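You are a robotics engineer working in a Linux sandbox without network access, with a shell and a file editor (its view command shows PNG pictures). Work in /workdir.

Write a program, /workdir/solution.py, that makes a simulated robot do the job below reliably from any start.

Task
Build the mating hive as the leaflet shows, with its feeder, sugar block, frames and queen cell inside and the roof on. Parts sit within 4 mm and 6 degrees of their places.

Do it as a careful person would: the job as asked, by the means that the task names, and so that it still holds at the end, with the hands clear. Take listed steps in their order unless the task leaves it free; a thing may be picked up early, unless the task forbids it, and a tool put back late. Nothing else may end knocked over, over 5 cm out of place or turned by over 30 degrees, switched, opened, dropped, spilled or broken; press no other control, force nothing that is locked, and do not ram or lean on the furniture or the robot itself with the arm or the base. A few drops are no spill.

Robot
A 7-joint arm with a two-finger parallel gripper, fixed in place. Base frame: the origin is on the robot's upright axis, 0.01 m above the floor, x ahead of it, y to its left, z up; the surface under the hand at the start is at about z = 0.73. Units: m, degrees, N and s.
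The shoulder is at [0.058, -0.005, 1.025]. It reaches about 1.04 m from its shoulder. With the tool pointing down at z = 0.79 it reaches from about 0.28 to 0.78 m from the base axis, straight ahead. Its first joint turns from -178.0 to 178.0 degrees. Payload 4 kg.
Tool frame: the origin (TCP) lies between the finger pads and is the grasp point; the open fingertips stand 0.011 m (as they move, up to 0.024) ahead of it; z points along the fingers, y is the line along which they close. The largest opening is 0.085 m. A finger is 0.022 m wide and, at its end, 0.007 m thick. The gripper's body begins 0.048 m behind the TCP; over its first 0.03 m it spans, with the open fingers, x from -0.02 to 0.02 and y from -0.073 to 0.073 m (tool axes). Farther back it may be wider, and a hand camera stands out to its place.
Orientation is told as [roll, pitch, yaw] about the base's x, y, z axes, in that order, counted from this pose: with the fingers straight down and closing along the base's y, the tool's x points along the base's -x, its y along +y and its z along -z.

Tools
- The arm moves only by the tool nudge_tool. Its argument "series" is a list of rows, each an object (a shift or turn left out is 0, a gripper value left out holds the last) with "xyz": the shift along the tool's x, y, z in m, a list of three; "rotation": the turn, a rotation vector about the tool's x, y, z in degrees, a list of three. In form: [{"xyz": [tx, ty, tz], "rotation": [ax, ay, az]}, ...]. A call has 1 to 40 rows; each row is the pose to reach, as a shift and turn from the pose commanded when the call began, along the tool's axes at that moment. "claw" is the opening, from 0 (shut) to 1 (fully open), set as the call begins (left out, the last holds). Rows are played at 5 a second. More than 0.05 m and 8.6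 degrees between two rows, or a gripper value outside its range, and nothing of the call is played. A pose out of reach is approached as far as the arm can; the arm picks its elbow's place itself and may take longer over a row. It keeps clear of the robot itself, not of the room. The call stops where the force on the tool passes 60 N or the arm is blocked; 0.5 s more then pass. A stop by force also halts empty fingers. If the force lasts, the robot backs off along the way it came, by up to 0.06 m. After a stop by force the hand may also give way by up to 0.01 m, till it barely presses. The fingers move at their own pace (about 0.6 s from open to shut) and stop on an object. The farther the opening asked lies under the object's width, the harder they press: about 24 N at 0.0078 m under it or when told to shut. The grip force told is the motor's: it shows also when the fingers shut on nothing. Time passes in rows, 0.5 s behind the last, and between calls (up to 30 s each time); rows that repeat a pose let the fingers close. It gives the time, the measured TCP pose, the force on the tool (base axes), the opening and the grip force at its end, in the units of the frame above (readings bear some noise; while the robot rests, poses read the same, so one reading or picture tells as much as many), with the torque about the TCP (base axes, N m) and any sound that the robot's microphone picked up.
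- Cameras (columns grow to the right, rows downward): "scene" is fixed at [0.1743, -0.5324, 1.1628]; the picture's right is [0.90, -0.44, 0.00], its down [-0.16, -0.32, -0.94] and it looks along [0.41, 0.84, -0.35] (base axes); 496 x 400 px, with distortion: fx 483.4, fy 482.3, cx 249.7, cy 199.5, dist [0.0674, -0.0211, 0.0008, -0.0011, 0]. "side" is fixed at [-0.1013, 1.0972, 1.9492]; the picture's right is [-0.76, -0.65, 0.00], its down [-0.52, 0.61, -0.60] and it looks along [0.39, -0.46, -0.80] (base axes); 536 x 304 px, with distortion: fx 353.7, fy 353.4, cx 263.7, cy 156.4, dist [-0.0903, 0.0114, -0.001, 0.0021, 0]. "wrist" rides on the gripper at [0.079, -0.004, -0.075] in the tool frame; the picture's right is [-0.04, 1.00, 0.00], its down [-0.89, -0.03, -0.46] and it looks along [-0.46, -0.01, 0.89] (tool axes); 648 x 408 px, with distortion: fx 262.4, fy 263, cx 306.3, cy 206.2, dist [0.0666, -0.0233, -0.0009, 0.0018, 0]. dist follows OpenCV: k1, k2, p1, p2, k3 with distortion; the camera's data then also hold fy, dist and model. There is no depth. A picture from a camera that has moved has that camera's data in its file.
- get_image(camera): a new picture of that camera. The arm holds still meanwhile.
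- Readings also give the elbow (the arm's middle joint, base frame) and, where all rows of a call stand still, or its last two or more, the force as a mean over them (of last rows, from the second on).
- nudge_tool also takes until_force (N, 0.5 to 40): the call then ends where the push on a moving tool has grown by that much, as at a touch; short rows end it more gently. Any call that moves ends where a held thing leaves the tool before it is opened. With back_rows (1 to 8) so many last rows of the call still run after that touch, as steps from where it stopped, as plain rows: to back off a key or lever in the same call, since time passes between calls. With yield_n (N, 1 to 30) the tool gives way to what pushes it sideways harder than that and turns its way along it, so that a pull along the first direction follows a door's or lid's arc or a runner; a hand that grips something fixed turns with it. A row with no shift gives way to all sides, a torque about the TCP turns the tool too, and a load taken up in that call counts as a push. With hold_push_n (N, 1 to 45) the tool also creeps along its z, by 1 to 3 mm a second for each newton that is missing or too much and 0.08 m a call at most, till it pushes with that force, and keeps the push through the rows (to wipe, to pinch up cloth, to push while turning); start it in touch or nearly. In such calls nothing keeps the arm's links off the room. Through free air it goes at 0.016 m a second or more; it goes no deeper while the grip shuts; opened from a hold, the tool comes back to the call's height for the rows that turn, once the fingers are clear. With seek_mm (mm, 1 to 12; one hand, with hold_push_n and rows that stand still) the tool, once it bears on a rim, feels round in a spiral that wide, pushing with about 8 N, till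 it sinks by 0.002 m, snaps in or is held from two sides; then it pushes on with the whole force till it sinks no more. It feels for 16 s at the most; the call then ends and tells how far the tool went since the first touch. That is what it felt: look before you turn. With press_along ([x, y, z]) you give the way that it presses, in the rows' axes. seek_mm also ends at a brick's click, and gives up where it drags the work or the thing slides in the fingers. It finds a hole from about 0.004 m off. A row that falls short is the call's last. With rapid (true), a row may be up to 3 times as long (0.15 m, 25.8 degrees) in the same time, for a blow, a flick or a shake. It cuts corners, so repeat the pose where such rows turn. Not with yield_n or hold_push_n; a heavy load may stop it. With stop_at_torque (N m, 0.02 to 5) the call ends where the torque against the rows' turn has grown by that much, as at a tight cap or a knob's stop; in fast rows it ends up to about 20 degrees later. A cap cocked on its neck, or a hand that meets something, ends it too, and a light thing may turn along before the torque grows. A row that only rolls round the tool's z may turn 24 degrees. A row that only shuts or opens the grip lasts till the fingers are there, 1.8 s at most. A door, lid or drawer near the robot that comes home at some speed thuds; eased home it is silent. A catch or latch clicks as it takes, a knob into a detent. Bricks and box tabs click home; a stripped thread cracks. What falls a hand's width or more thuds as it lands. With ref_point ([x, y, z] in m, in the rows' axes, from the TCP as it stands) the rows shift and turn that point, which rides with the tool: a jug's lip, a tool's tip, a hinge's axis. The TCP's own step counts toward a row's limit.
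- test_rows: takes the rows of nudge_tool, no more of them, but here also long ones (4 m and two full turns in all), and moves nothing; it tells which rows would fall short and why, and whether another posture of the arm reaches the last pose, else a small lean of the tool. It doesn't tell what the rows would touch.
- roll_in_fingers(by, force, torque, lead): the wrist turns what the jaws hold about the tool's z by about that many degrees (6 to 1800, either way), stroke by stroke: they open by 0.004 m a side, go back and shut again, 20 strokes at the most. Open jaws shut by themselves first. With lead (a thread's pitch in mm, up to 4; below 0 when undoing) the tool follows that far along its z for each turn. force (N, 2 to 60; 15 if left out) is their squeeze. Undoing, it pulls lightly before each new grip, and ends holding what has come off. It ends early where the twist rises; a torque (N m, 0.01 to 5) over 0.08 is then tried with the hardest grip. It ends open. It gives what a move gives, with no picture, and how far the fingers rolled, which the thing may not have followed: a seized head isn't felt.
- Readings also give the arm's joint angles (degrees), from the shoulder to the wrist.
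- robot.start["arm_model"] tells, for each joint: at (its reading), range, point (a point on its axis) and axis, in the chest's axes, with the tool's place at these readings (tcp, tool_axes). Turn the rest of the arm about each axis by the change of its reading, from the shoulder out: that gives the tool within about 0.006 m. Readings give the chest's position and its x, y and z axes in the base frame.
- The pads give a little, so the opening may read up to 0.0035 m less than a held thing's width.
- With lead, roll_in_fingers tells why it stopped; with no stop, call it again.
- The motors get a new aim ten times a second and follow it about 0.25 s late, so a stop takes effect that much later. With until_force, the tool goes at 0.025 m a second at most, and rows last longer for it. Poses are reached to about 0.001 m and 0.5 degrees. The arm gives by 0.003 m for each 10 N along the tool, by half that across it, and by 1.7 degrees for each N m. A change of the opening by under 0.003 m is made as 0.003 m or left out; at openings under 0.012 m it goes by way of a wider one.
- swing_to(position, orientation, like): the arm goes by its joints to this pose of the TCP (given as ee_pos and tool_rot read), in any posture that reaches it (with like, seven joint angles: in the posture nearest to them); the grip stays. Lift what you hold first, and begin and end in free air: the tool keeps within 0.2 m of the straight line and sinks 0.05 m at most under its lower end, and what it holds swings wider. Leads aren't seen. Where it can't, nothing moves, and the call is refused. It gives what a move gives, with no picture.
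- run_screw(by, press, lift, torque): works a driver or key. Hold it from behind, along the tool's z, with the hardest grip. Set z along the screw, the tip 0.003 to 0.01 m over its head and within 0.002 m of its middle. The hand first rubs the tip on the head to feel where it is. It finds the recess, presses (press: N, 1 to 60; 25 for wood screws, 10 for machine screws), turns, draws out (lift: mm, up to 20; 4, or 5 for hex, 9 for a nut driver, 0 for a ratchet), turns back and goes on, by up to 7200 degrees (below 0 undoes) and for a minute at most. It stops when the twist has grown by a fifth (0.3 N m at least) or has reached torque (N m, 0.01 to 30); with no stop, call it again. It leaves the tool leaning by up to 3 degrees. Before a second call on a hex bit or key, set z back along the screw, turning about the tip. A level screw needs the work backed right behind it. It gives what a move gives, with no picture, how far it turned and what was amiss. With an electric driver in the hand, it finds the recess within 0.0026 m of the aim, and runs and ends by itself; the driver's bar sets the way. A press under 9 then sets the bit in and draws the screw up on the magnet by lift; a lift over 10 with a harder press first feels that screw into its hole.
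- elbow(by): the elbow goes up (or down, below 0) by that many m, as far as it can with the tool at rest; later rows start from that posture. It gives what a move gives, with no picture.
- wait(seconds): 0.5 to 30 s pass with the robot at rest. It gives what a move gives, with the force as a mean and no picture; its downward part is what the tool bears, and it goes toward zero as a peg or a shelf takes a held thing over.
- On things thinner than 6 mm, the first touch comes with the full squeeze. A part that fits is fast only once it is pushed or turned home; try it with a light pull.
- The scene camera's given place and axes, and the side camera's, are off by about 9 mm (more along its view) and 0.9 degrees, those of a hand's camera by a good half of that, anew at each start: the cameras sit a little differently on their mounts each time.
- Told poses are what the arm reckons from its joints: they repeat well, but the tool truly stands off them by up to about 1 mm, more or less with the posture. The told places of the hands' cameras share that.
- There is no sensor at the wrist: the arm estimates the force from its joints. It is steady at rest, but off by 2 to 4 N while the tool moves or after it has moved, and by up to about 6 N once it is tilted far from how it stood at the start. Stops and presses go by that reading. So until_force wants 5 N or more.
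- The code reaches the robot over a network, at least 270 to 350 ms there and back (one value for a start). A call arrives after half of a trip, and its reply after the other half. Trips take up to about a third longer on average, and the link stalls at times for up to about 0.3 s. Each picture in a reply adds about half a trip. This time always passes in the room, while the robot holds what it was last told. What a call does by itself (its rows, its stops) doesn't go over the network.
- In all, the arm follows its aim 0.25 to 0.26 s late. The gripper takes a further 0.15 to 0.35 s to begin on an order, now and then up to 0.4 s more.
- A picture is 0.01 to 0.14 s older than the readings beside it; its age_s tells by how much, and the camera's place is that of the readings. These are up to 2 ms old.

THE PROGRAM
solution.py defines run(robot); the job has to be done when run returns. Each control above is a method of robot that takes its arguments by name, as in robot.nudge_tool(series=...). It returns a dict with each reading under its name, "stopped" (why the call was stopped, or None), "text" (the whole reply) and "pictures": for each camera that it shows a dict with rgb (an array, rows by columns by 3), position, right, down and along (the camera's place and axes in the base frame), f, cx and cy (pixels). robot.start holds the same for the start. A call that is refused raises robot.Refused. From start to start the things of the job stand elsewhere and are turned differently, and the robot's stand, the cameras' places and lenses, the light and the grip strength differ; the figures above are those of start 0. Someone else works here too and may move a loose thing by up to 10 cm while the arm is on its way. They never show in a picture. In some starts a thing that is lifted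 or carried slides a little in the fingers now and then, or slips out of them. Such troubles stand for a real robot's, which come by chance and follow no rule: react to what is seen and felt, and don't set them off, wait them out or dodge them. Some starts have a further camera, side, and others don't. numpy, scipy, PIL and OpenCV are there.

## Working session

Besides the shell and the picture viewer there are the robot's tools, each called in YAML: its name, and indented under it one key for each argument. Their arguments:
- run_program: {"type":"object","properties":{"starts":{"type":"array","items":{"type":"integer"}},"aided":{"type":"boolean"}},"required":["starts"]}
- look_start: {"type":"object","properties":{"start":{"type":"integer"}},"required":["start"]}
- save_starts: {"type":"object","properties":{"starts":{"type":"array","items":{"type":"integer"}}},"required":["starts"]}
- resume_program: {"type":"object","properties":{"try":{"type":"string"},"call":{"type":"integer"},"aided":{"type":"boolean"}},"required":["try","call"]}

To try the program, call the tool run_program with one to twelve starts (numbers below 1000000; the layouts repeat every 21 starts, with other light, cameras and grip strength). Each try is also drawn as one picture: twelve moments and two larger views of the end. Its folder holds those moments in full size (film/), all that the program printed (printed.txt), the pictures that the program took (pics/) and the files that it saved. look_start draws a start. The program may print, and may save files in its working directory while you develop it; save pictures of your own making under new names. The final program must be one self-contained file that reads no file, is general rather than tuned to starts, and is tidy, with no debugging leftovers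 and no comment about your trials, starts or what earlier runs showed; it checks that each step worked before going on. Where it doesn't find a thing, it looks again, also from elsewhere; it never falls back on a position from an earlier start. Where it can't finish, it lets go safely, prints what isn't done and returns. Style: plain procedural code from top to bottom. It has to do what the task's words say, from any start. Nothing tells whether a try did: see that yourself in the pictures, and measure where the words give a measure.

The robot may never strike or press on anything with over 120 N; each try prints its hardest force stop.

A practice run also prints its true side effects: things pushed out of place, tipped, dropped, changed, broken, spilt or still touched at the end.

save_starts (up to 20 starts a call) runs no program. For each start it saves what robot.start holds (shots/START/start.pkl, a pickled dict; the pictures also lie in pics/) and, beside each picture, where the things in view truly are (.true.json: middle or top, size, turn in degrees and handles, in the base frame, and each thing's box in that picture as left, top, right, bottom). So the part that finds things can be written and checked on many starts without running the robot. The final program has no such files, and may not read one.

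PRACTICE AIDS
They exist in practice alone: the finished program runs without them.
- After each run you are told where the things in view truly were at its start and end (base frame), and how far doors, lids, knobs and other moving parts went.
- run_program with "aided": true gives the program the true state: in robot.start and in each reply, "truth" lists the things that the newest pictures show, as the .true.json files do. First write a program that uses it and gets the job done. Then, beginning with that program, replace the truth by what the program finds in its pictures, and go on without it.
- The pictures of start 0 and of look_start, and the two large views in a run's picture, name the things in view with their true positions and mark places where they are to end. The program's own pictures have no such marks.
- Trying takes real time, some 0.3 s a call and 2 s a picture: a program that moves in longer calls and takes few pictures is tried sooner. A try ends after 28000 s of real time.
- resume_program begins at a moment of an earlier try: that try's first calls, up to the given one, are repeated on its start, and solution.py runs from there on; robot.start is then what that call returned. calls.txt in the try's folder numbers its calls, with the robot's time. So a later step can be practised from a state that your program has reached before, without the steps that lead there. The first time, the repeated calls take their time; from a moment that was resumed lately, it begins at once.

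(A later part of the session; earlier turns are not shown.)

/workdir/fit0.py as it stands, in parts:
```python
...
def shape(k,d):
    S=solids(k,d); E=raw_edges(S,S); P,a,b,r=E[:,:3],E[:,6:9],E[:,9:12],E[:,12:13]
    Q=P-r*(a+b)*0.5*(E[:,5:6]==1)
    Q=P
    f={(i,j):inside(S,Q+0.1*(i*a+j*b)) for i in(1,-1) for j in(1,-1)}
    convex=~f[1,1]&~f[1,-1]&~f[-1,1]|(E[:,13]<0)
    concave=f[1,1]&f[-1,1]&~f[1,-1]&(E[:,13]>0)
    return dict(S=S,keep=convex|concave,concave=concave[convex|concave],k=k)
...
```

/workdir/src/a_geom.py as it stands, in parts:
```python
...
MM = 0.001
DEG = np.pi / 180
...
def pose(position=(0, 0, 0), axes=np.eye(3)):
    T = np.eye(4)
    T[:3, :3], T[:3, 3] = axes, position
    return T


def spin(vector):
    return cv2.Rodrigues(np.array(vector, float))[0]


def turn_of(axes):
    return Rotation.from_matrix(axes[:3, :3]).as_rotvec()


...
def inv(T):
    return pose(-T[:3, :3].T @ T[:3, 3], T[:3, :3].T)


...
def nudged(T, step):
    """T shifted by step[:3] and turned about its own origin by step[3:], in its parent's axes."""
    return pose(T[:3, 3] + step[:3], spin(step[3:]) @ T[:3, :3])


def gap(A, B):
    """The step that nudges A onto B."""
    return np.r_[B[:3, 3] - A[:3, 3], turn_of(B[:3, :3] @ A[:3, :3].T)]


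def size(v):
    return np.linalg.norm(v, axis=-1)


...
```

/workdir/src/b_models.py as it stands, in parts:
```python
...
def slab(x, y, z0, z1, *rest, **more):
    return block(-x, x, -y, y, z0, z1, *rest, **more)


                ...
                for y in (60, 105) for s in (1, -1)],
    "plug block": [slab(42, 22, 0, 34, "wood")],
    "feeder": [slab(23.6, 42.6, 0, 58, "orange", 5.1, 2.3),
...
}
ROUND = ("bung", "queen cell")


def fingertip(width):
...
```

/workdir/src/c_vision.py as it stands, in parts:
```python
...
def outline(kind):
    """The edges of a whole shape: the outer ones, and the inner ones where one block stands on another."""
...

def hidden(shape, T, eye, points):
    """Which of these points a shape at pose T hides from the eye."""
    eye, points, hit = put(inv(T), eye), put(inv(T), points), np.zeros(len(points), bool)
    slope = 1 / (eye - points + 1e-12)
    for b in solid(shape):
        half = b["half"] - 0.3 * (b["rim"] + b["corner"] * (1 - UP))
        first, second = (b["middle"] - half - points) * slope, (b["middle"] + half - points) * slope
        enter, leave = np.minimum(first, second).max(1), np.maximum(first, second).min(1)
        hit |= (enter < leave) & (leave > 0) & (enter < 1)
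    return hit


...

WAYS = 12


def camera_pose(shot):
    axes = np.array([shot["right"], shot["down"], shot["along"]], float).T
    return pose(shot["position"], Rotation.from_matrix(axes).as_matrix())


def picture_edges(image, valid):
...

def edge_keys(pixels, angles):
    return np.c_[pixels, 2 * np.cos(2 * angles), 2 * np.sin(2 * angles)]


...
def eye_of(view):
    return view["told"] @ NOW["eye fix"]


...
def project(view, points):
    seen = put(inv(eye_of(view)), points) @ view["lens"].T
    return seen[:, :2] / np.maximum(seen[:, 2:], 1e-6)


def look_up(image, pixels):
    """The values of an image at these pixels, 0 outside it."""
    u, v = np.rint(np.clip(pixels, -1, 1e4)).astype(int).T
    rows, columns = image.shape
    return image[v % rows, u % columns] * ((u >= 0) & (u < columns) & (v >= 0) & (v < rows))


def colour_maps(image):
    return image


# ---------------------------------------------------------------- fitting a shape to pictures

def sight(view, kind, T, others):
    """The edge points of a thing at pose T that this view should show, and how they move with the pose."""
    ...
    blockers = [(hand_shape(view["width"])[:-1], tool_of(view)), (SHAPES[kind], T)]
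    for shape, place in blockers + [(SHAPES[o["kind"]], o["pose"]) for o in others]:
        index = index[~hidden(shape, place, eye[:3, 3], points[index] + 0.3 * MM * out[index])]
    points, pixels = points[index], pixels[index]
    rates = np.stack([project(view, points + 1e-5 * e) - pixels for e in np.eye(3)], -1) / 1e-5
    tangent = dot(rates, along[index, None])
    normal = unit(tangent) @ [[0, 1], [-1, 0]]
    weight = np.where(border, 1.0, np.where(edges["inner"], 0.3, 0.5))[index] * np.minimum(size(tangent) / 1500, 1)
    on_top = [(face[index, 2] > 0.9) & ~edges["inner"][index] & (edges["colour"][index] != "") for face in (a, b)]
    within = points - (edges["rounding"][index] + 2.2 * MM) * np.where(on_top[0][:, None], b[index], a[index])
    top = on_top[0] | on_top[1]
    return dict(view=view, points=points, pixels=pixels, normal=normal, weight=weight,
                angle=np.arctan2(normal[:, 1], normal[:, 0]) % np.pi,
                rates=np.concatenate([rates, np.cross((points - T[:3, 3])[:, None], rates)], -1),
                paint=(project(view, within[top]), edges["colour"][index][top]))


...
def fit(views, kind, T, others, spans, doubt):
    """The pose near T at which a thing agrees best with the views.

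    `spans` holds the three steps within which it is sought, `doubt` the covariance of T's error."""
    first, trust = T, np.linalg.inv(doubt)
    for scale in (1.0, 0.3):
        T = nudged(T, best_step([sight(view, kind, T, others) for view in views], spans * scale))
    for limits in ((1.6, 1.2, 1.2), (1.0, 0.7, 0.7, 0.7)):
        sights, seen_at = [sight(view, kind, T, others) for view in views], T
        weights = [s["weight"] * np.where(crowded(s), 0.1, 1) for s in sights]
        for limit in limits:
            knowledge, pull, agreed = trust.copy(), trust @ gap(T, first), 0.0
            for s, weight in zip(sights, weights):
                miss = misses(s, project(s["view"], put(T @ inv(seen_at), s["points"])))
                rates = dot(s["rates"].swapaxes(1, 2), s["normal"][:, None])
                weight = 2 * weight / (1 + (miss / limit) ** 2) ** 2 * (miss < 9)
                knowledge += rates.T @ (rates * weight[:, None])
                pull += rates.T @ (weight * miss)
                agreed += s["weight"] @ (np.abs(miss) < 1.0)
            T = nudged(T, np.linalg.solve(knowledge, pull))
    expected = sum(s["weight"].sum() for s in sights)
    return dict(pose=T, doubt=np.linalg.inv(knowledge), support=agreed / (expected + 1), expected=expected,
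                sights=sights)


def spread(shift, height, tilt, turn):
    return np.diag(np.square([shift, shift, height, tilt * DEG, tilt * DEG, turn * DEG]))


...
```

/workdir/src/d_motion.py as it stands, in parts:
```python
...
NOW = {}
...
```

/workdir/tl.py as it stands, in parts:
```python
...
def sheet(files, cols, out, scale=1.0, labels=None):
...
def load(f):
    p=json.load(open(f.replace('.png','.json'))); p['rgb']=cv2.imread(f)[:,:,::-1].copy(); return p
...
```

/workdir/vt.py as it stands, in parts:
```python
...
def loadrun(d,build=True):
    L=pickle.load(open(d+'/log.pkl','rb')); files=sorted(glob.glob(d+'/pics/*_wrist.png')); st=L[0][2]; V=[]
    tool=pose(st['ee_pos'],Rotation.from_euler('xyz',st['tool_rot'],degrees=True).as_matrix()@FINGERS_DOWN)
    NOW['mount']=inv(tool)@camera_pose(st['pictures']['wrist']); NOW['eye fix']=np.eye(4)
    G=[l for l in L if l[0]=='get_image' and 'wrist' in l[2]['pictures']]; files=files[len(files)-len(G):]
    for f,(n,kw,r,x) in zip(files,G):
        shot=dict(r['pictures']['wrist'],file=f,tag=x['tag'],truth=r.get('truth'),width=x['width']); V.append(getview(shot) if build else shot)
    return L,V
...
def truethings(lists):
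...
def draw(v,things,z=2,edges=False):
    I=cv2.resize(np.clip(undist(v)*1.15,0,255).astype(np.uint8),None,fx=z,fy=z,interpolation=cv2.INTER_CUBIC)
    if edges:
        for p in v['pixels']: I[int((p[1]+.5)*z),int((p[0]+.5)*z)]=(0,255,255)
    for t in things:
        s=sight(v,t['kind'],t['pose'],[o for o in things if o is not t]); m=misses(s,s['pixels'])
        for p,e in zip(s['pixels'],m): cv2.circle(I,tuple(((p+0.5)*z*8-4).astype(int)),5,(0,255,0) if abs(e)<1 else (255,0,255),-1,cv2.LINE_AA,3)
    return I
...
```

```bash
cd /workdir; python - <<'E'
s=open('src/c_vision.py').read()
s=s.replace('''def colour_maps(image):
    return image


''','')
s=s.replace('''WAYS = 12
''','''WAYS = 12
COLOURS = {  # ranges of hue, saturation and value
    "wood": (10, 62, 0.08, 0.68, 0.24, 1), "brown": (8, 55, 0.25, 0.8, 0.07, 0.75),
    "brick": (-5, 40, 0.25, 0.78, 0.18, 0.75), "orange": (10, 43, 0.5, 1, 0.3, 1),
    "yellow": (36, 70, 0.35, 1, 0.5, 1), "green": (90, 165, 0.14, 1, 0.12, 1),
    "blue": (195, 245, 0.22, 1, 0.2, 1), "red": (-20, 17, 0.5, 1, 0.25, 1),
    "white": (-60, 300, 0, 0.25, 0.5, 1), "grey": (-60, 300, 0, 0.25, 0.25, 0.9)}
''')
s=s.replace('''def edge_keys(''','''def colour_maps(image):
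    hsv = cv2.cvtColor(np.clip(image / 255, 0, 1), cv2.COLOR_RGB2HSV)
    hsv[..., 0] = (hsv[..., 0] + 60) % 360 - 60
    return {name: cv2.inRange(hsv, limits[::2], limits[1::2]) > 0 for name, limits in COLOURS.items()}


def edge_keys(''')
s=s.replace('''    on_top = [(face[index, 2] > 0.9) & ~edges["inner"][index] & (edges["colour"][index] != "") for face in (a, b)]
    within = points - (edges["rounding"][index] + 2.2 * MM) * np.where(on_top[0][:, None], b[index], a[index])
    top = on_top[0] | on_top[1]
''','''    top, outward = top_edges(edges, T)
    within = project(view, points - (edges["rounding"][index] + 2.2 * MM) * outward[index])
    colour = np.where(top, edges["colour"], "")[index]
    paint = [look_up(view["colours"][name], within[colour == name]) for name in set(colour) - {""}]
''')
s=s.replace('''                paint=(project(view, within[top]), edges["colour"][index][top]))''','''                paint=np.concatenate(paint + [[]]))''')
s=s.replace('''def hidden(''','''def top_edges(edges, T):
    """Which edges bound a coloured face that looks up, and the way out of that face at each."""
    a, b = edges["a"] @ T[:3, :3].T, edges["b"] @ T[:3, :3].T
    top = (np.maximum(a[:, 2], b[:, 2]) > 0.4) & ~edges["inner"] & (edges["colour"] != "")
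    return top, np.where(a[:, 2:] > b[:, 2:], b, a)


def hidden(''')
s=s.replace('''    return dict(pose=T, doubt=np.linalg.inv(knowledge), support=agreed / (expected + 1), expected=expected,
                sights=sights)''','''    paint = np.concatenate([s["paint"] for s in sights])
    return dict(pose=T, doubt=np.linalg.inv(knowledge), support=agreed / (expected + 1), expected=expected,
                paint=(paint.sum() + 1) / (len(paint) + 1))''')
s+='''

# ---------------------------------------------------------------- searching a picture for a shape

CELL = 3 * MM
HEADINGS = 24


def on_level(view, pixels, z):
    """Where the rays through these pixels meet the level plane at height z."""
    eye = eye_of(view)
    rays = np.c_[pixels, np.ones(len(pixels))] @ np.linalg.inv(view["lens"]).T @ eye[:3, :3].T
    return eye[:3, 3] + rays * ((z - eye[2, 3]) / np.minimum(rays[:, 2], -1e-3))[:, None]


def level_edges(view, colour, z, origin, count):
    """Maps of the plane at height z, one for each heading: how near a border of this colour faces that way."""
    maps = np.zeros((HEADINGS, count, count), np.uint16)
    normal = np.c_[np.cos(view["angles"]), np.sin(view["angles"])]
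    for side in (1, -1):
        ours = look_up(view["colours"][colour], view["pixels"] - 1.8 * side * normal)
        pixels, out = view["pixels"][ours], side * normal[ours]
        points = on_level(view, pixels, z)
        along = on_level(view, pixels + out @ [[0, 1], [-1, 0]], z) - points
        heading = (np.arctan2(along[:, 1], along[:, 0]) / (2 * np.pi) + 0.25) * HEADINGS
        cells = np.rint((points[:, :2] - origin) / CELL)
        keep = ((cells >= 0) & (cells < count)).all(1)
        for offset in (0, 1):
            maps[(np.floor(heading[keep]).astype(int) + offset) % HEADINGS, *cells[keep].astype(int).T] = 1
    return [m + cv2.dilate(m, np.ones((3, 3))) + cv2.dilate(m, np.ones((5, 5))) for m in maps]


def search(view, kind, rest, within, count):
    """The likeliest poses of a thing that lies like `rest`, with any yaw and within a square around it."""
    edges = outline(kind)
    top, outward = top_edges(edges, rest)
    index = np.flatnonzero(top & (np.abs(edges["along"] @ rest[2, :3]) < 0.1))
    index = index[::1 + len(index) // 110]
    points, heading = edges["point"][index] @ rest[:3, :3].T, np.arctan2(outward[index, 1], outward[index, 0])
    radius = size(points[:, :2]).max()
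    half, rim = int(within / CELL), int(radius / CELL) + 2
    levels = [(colour, round(z / CELL) * CELL) for colour, z in zip(edges["colour"][index], points[:, 2])]
    maps = {level: level_edges(view, level[0], rest[2, 3] + level[1], rest[:2, 3] - (half + rim) * CELL,
                               2 * (half + rim) + 1) for level in set(levels)}
    turns = symmetries(kind, rest)
    yaws = np.arange(0, 2 * np.pi / turns, min(1.5 * CELL / radius, 12 * DEG))
    best = np.zeros((2, 2 * half + 1, 2 * half + 1), np.uint16)
    best_yaw = np.zeros(best.shape)
    for yaw in yaws:
        cells = np.rint(points @ spin([0, 0, yaw]).T / CELL).astype(int) + rim
        ways = np.rint((heading + yaw) / (2 * np.pi) * HEADINGS).astype(int) % HEADINGS
        score = np.zeros(best.shape[1:], np.uint16)
        for level, way, (i, j, _) in zip(levels, ways, cells):
            score += maps[level][way][i:i + len(score), j:j + len(score)]
        side = int(yaw >= np.pi)
        best_yaw[side][score > best[side]] = yaw
        np.maximum(best[side], score, out=best[side])
    found = []
    for _ in range(count):
        side, i, j = np.unravel_index(np.argmax(best), best.shape)
        step = np.array([(i - half) * CELL, (j - half) * CELL, 0, 0, 0, best_yaw[side, i, j]])
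        found.append((best[side, i, j] / (3 * len(index)), nudged(rest, step)))
        best[side, max(i - 5, 0):i + 6, max(j - 5, 0):j + 6] = 0
    return found


def symmetries(kind, T):
    """In how many yaws a thing that lies like T looks the same."""
    if kind in ROUND:
        return 36 if T[2, 2] > 0.9 else 1
    return 2 if kind not in ONE_WAY and T[2, 2] > 0.9 else 1
'''
open('src/c_vision.py','w').write(s)
s=open('src/b_models.py').read()
s=s.replace('''ROUND = ("bung", "queen cell")
''','''ROUND = ("bung", "queen cell")
ONE_WAY = ("floor", "stand", "leaflet", "side wall", "cover")
''').replace('''    "plug block":''','''    "leaflet": [slab(210, 148.5, -3, 0, "white")],
    "plug block":''')
open('src/b_models.py','w').write(s)
E
cat > t2.py <<'E'
exec(open('vt.py').read())
CAL=pickle.load(open('cal.pkl','rb'))
for st in (0,1,6,9,11):
    L,V=loadrun(f'runs/009_start{st}'); fix,T,th=CAL[st]; NOW['eye fix']=fix
    lf=[t for t in truethings([v['truth'] for v in V]) if t['kind']=='leaflet'][0]
    P=lf['pose']@pose([0,-0.0965+0.07,0.1325],spin([62*DEG,0,0]))
    r=fit(V,'leaflet',P,th,np.diag([.012,.012,0,0,0,0.03])[[0,1,5]],spread(0.01,0.01,3,3)); D=inv(lf['pose'])@r['pose']; print(st,r['support'],r['paint'],r['expected'],D[:3,3]*1e3,turn_of(D)/DEG)
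    if st==6: tl.sheet([draw(V[k],th+[dict(kind='leaflet',pose=r['pose'])],1.2) for k in (2,3,6,8)],2,'v/a.png')
    if st in (0,11):
      for k in dict.fromkeys(t['kind'] for t in th):
        t0=time.time(); ts=[t for t in th if t['kind']==k]; out=[]
        for v in V[:5]:
            c=on_level(v,np.array([[324,170.]]),T[2,3])[0]; c[2]=ts[0]['pose'][2,3]
            for sc,Q in search(v,k,pose(c),0.36,3):
                e=min(ts,key=lambda t:size(gap(t['pose'],Q)[:2])); g=gap(e['pose'],Q); n=symmetries(k,Q); y=(g[5]/DEG+180/n)%(360/n)-180/n
                out.append((sc,size(g[:2])*1e3,y))
        print('  ',k,'%.1fs'%(time.time()-t0),' '.join('%.2f(%d,%d)'%o for o in sorted(out)[::-1][:8]))
E
python t2.py
```

```text
0 0.8912478685105832 0.988619119878604 642.9945516553606 [  0.05 -22.78 132.81] [60.46  0.08 -0.18]
   floor 1.1s 0.79(0,0) 0.66(1,0) 0.58(17,-1) 0.55(1,-179) 0.54(0,-179) 0.47(17,-7) 0.45(403,22) 0.41(10,178)
   side wall 0.4s 0.95(1,0) 0.91(0,0) 0.90(41,0) 0.90(5,0) 0.89(1,0) 0.81(18,0) 0.75(19,-179) 0.75(12,167)
   entrance wall 0.1s 0.93(1,-1) 0.92(1,-1) 0.77(20,8) 0.76(1110,-58) 0.76(968,70) 0.75(21,-1) 0.73(21,-1) 0.72(984,70)
   end wall 0.1s 0.92(1,-1) 0.91(294,18) 0.90(258,18) 0.86(321,65) 0.86(273,65) 0.86(224,-32) 0.85(297,65) 0.83(267,65)
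   frame 0.2s 0.95(0,0) 0.94(1,0) 0.91(0,1) 0.87(10,0) 0.87(13,1) 0.85(1,0) 0.81(10,0) 0.78(339,69)
   excluder 0.2s 0.92(1,1) 0.87(2,1) 0.80(18,1) 0.77(18,1) 0.77(17,1) 0.76(21,1) 0.76(1,1) 0.75(18,9)
   feeder 0.1s 0.94(1,0) 0.88(1,0) 0.76(1,0) 0.72(194,-16) 0.72(113,-33) 0.69(195,59) 0.68(250,-16) 0.65(30,-82)
   sugar block 0.1s 0.85(1,3) 0.84(2,-3) 0.82(2,-3) 0.79(204,-75) 0.73(105,84) 0.66(93,-9) 0.63(527,-69) 0.62(533,30)
   cover 0.6s 0.91(1,0) 0.69(479,-12) 0.69(0,0) 0.68(490,166) 0.64(484,168) 0.62(542,-12) 0.59(471,-10) 0.59(467,168)
   queen cell 0.0s 0.84(1,4) 0.73(299,4) 0.72(251,4) 0.69(777,4) 0.68(268,4) 0.68(692,4) 0.64(285,4) 0.64(116,4)
   bung 0.0s 0.78(1,-2) 0.75(0,-2) 0.66(326,-2) 0.61(17,-2) 0.57(422,-2) 0.56(342,-2) 0.56(324,-2) 0.54(670,-2)
   roof 0.4s 0.72(1102,-32) 0.69(1027,-32) 0.61(1130,57) 0.61(63,-89) 0.60(466,53) 0.57(540,48) 0.57(1281,-30) 0.53(483,53)
   stand 1.1s 0.51(19,-3) 0.47(1,0) 0.46(22,-1) 0.40(24,0) 0.39(2,-1) 0.35(38,-11) 0.29(2,-1) 0.28(450,46)
   plug block 0.1s 0.85(0,-3) 0.81(0,2) 0.76(19,2) 0.69(247,29) 0.66(321,-78) 0.66(257,62) 0.65(328,-89) 0.64(339,51)
1 0.9738015230440004 0.8392351274787535 699.5230015283254 [ -0.41 -24.43 134.1 ] [60.12 -0.35 -0.4 ]
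6 0.9523075348380772 0.9769585253456221 799.4637335142551 [  0.11 -24.12 132.71] [60.16  0.   -0.2 ]
9 0.9626486639716085 0.8739862757330006 768.9193065945012 [ -0.13 -23.84 131.79] [59.91  0.02  0.12]
11 0.9431024203657478 0.9212662337662337 545.83146482553 [  0.11 -22.47 133.31] [60.34 -0.26  0.11]
   floor 1.0s 0.75(1,0) 0.69(1,0) 0.66(1,0) 0.61(1,-3) 0.59(2,-3) 0.56(1,-3) 0.46(510,-83) 0.45(666,4)
   side wall 0.4s 0.80(785,-173) 0.80(55,0) 0.80(37,0) 0.79(0,0) 0.77(1,0) 0.77(1,0) 0.76(803,-171) 0.76(788,7)
   entrance wall 0.1s 0.92(2,-1) 0.84(2,-1) 0.78(16,-1) 0.70(20,-1) 0.70(16,4) 0.67(15,-1) 0.32(64,9) 0.31(651,19)
   end wall 0.1s 0.90(848,-83) 0.88(3,-1) 0.87(802,-83) 0.87(316,-88) 0.87(824,-83) 0.86(331,-88) 0.85(369,86) 0.82(361,19)
   frame 0.2s 0.93(0,1) 0.92(1,1) 0.88(1,1) 0.88(1,1) 0.88(0,1) 0.85(2,1) 0.83(3,1) 0.80(46,-38)
   excluder 0.2s 0.91(0,1) 0.89(0,1) 0.87(1,1) 0.77(17,1) 0.75(18,1) 0.74(18,1) 0.74(16,1) 0.73(18,1)
   feeder 0.1s 0.71(724,-10) 0.70(2,0) 0.64(12,0) 0.62(183,65) 0.61(488,-10) 0.59(604,-10) 0.59(453,-16) 0.58(281,33)
   sugar block 0.1s 0.72(2,-1) 0.65(407,24) 0.62(487,84) 0.61(413,4) 0.61(491,84) 0.60(20,4) 0.58(431,4) 0.54(418,70)
   cover 0.7s 0.92(0,0) 0.90(1,0) 0.71(3,179) 0.60(993,-81) 0.60(205,-83) 0.57(983,-83) 0.57(343,-176) 0.56(817,-174)
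   queen cell 0.0s 0.82(2,3) 0.75(191,3) 0.74(2,3) 0.68(171,3) 0.65(208,3) 0.63(198,3) 0.57(431,3) 0.54(447,3)
   bung 0.0s 0.68(101,-1) 0.67(2,-1) 0.61(137,-1) 0.52(354,-1) 0.52(148,-1) 0.52(109,-1) 0.51(123,-1) 0.50(278,-1)
   roof 0.4s 0.89(7,0) 0.86(4,0) 0.62(21,0) 0.59(63,-89) 0.58(65,89) 0.58(26,0) 0.55(562,-3) 0.53(209,-6)
   plug block 0.1s 0.77(537,-71) 0.71(0,0) 0.67(116,-66) 0.65(126,-66) 0.65(365,-38) 0.64(474,-82) 0.64(329,14) 0.64(333,14)
   stand 1.1s 0.43(20,0) 0.41(25,1) 0.39(1,0) 0.37(18,-1) 0.36(140,-176) 0.34(24,-1) 0.34(3,0) 0.33(81,-176)
```

```bash
cd /workdir; ls; wc -l src/*.py *.py; cat src/a_geom.py src/b_models.py
```

```text
cal.pkl
dev.py
ex1.py
ex2.py
ex3.py
ex_lib.py
f1.pkl
f2.pkl
f3.pkl
fake.py
fit0.py
fit1.py
fit2.py
kin.py
lay.py
lib0.py
pics
rect.py
runs
shots
solution.py
src
start0
t.py
t1.py
t2.py
tl.py
v
vt.py
   78 src/a_geom.py
  103 src/b_models.py
  344 src/c_vision.py
  112 src/d_motion.py
   18 dev.py
   45 ex1.py
   28 ex2.py
   25 ex3.py
   43 ex_lib.py
   13 fake.py
  130 fit0.py
   91 fit1.py
   18 fit2.py
   29 kin.py
   20 lay.py
   50 lib0.py
   15 rect.py
  333 solution.py
    5 t.py
   28 t1.py
   17 t2.py
   35 tl.py
   35 vt.py
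 1615 total
import functools
import itertools

import cv2
import numpy as np
from scipy.spatial import ConvexHull, cKDTree
from scipy.spatial.transform import Rotation

MM = 0.001
DEG = np.pi / 180
UP = np.array([0.0, 0.0, 1.0])
FINGERS_DOWN = np.diag([-1.0, 1.0, -1.0])


# ---------------------------------------------------------------- poses (4 x 4 matrices)

def pose(position=(0, 0, 0), axes=np.eye(3)):
    T = np.eye(4)
    T[:3, :3], T[:3, 3] = axes, position
    return T


def spin(vector):
    return cv2.Rodrigues(np.array(vector, float))[0]


def turn_of(axes):
    return Rotation.from_matrix(axes[:3, :3]).as_rotvec()


def upright(position, yaw=0.0):
    return pose(position, spin([0, 0, yaw]))


def yaw_of(T):
    return np.arctan2(T[1, 0] - T[0, 1], T[0, 0] + T[1, 1])


def inv(T):
    return pose(-T[:3, :3].T @ T[:3, 3], T[:3, :3].T)


def put(T, points):
    return points @ T[:3, :3].T + T[:3, 3]


def shifted(T, by):
    return pose(T[:3, 3] + by, T[:3, :3])


def raised(T, by):
    return shifted(T, UP * by)


def nudged(T, step):
    """T shifted by step[:3] and turned about its own origin by step[3:], in its parent's axes."""
    return pose(T[:3, 3] + step[:3], spin(step[3:]) @ T[:3, :3])


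def gap(A, B):
    """The step that nudges A onto B."""
    return np.r_[B[:3, 3] - A[:3, 3], turn_of(B[:3, :3] @ A[:3, :3].T)]


def size(v):
    return np.linalg.norm(v, axis=-1)


def unit(v):
    return v / np.maximum(size(v), 1e-12)[..., None]


def dot(a, b):
    return np.sum(a * b, -1)


def grid(*axes):
    return np.stack(np.meshgrid(*axes, indexing="ij"), -1).reshape(-1, len(axes))


# ---------------------------------------------------------------- the shapes of the things (mm)

def block(x0, x1, y0, y1, z0, z1, colour=None, corner=0.0, rim=None, hole=False):
    """A box whose upright edges are rounded by `corner` and whose level edges by `rim`."""
    low, high = np.sort(np.array([[x0, y0, z0], [x1, y1, z1]]) * MM, axis=0)
    return dict(middle=(low + high) / 2, half=(high - low) / 2, colour=colour, hole=hole,
                corner=corner * MM, rim=(corner if rim is None else rim) * MM)


def slab(x, y, z0, z1, *rest, **more):
    return block(-x, x, -y, y, z0, z1, *rest, **more)


def disc(radius, z0, z1, colour=None, rim=0.0, x=0.0, hole=False):
    return block(x - radius, x + radius, -radius, radius, z0, z1, colour, radius, rim, hole)


NOTCHES = [(-74.8, 9.7), (-38.8, 9.7), (-2.9, 9.7), (28.0, 6.7)]
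TEETH = [-95.25] + [x + side * half for x, half in NOTCHES for side in (-1, 1)] + [95.25]
POST = [(110, 115.9, 44, 71, 122), (88.8, 110, 65.1, 71, 122),
        (95.8, 110, 50.9, 65.1, 116), (88.8, 99.7, 44, 54.8, 116)]
RAILS = [(100, 7.4), (60, 3.3), (20, 7.4), (-20, 5.9), (-60, 7.4), (-100, 5.9)]
SHAPES = {
    "floor": [block(-149.5, 118, -73, 73, 0, 16, "brown", 1.7),
              block(-148, -117.5, -40, 40, 16, 16.2, "blue"),
              block(46.6, 51.5, -36, 36, 16, 22.4, "wood")]
             + [block(a * x0, a * x1, b * y0, b * y1, 16, z, "wood", 0.3)
                for x0, x1, y0, y1, z in POST for a in (1, -1) for b in (1, -1)],
    "stand": [slab(122.3, 125, 0, 8, "brown", 1.0)]
             + [block(x + s * g, x + s * (g + 6.5), -90, -10, 8, 29.5, "brown")
                for x, g in RAILS for s in (1, -1)]
             + [block(-70, 70, y + s * 5.9, y + s * 12.4, 8, 29.5, "brown")
                for y in (60, 105) for s in (1, -1)],
    "leaflet": [slab(210, 148.5, -3, 0, "white")],
    "plug block": [slab(42, 22, 0, 34, "wood")],
    "feeder": [slab(23.6, 42.6, 0, 58, "orange", 5.1, 2.3),
               slab(20.7, 39.7, 3, 58, "orange", 2.0, 0.0, hole=True)],
    "sugar block": [slab(18.5, 36, 0, 72, "white", 4.5)],
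    "end wall": [slab(4.6, 50.3, 0, 100, "white", 0.9)],
    "entrance wall": [slab(4.6, 50.3, 0, 100, "blue", 0.9)],
    "side wall": [slab(95.25, 4.7, 0, 90, "green", 1.3)]
                 + [block(x0, x1, -4.7, 4.7, 90, 100, "green", 1.3)
                    for x0, x1 in zip(TEETH[::2], TEETH[1::2])],
    "frame": [slab(9.1, 64.5, 77.9, 87.6, "wood", 1.1), slab(3, 47.8, 0, 77.9)]
             + [block(-6.3, 6.3, s * 47.8, s * 53.5, 0, 77.9, "wood") for s in (1, -1)],
    "excluder": [slab(6.2, 64.5, 77.9, 87.6, "red", 1.1), slab(2.2, 53.3, 0, 77.9, "red")],
    "cover": [slab(109.1, 64.1, 0, 6, "wood", 0.45), slab(25.1, 6.8, 6, 22, "wood", 1.5),
              disc(7.2, 0, 6, "wood", x=-57.2, hole=True), disc(13.1, 0, 6, "wood", x=71.8, hole=True)],
    "bung": [disc(16.9, 5.6, 20, "brick", 0.8), disc(12, 0, 5.6)],
    "queen cell": [disc(10.5, 27.5, 42, "yellow", 0.8), disc(6.2, 19, 27.5, "yellow"), disc(4.5, 0, 19)],
    "roof": [slab(124.2, 79.4, 0, 41, "grey", 2.1), slab(39.1, 9.4, 41, 65, "wood", 2.5)],
}
ROUND = ("bung", "queen cell")
ONE_WAY = ("floor", "stand", "leaflet", "side wall", "cover")


def fingertip(width):
    """How far the fingertips stand ahead of the TCP at this opening."""
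    return np.sqrt(0.0575 ** 2 - (width / 2 - 0.0057) ** 2) - 0.033


def hand_shape(width):
    """The hand in the tool's axes; the first two blocks are the finger ends."""
    h, t = width / 2 / MM, fingertip(width) / MM
    finger = [(11, h, h + 7.5, t - 16, t), (11, h, h + 12, t - 38, t - 16),
              (14, h + 1, h + 18, t - 46, t - 32), (19.5, h + 1, h + 31, t - 58, t - 42),
              (19.5, 6, max(h + 31, 64), -96, t - 58)]
    return ([block(-x, x, s * y0, s * y1, z0, z1) for x, y0, y1, z0, z1 in finger for s in (1, -1)]
            + [slab(20, 45, -100, -62), slab(38, 38, -150, -85), block(-60, -35, -20, 20, -128, -82),
               block(-46, 90, -48, 48, -320, -145)])


def solid(shape):
    return [b for b in shape if not b["hole"]]


def boxes(shape, T):
    """The blocks of a shape at pose T, one to a row: middle, half size and axes."""
    rows = np.array([np.r_[b["middle"], b["half"], T[:3, :3].T.ravel()] for b in solid(shape)])
    rows[:, :3] = put(T, rows[:, :3])
    return rows


def corners(rows):
    signs = grid(*[[-1, 1]] * 3)
    return (rows[:, None, :3] + (signs * rows[:, None, 3:6]) @ rows[:, 6:].reshape(-1, 3, 3)).reshape(-1, 3)


def clearance(first, second, enough=0.02):
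    """The least distance between two sets of boxes (by separating axes), up to `enough`."""
    spans = [dot(np.abs(r[:, 6:].reshape(-1, 3, 3)).swapaxes(1, 2), r[:, None, 3:6]) for r in (first, second)]
    apart = np.abs(first[:, None, :3] - second[:, :3]) - spans[0][:, None] - spans[1]
    i, j = np.nonzero(apart.max(-1) < enough)
    if not len(i):
        return enough
    a, b = first[i, 6:].reshape(-1, 3, 3), second[j, 6:].reshape(-1, 3, 3)
    axes = np.concatenate([a, b, unit(np.cross(a[:, :, None], b[:, None])).reshape(-1, 9, 3)], 1)
    room = (np.abs(dot(axes, (first[i, :3] - second[j, :3])[:, None]))
            - dot(np.abs(axes @ a.swapaxes(1, 2)), first[i, None, 3:6])
            - dot(np.abs(axes @ b.swapaxes(1, 2)), second[j, None, 3:6]))
    return min(enough, np.where(size(axes) > 0.5, room, -1).max(1).min())
```

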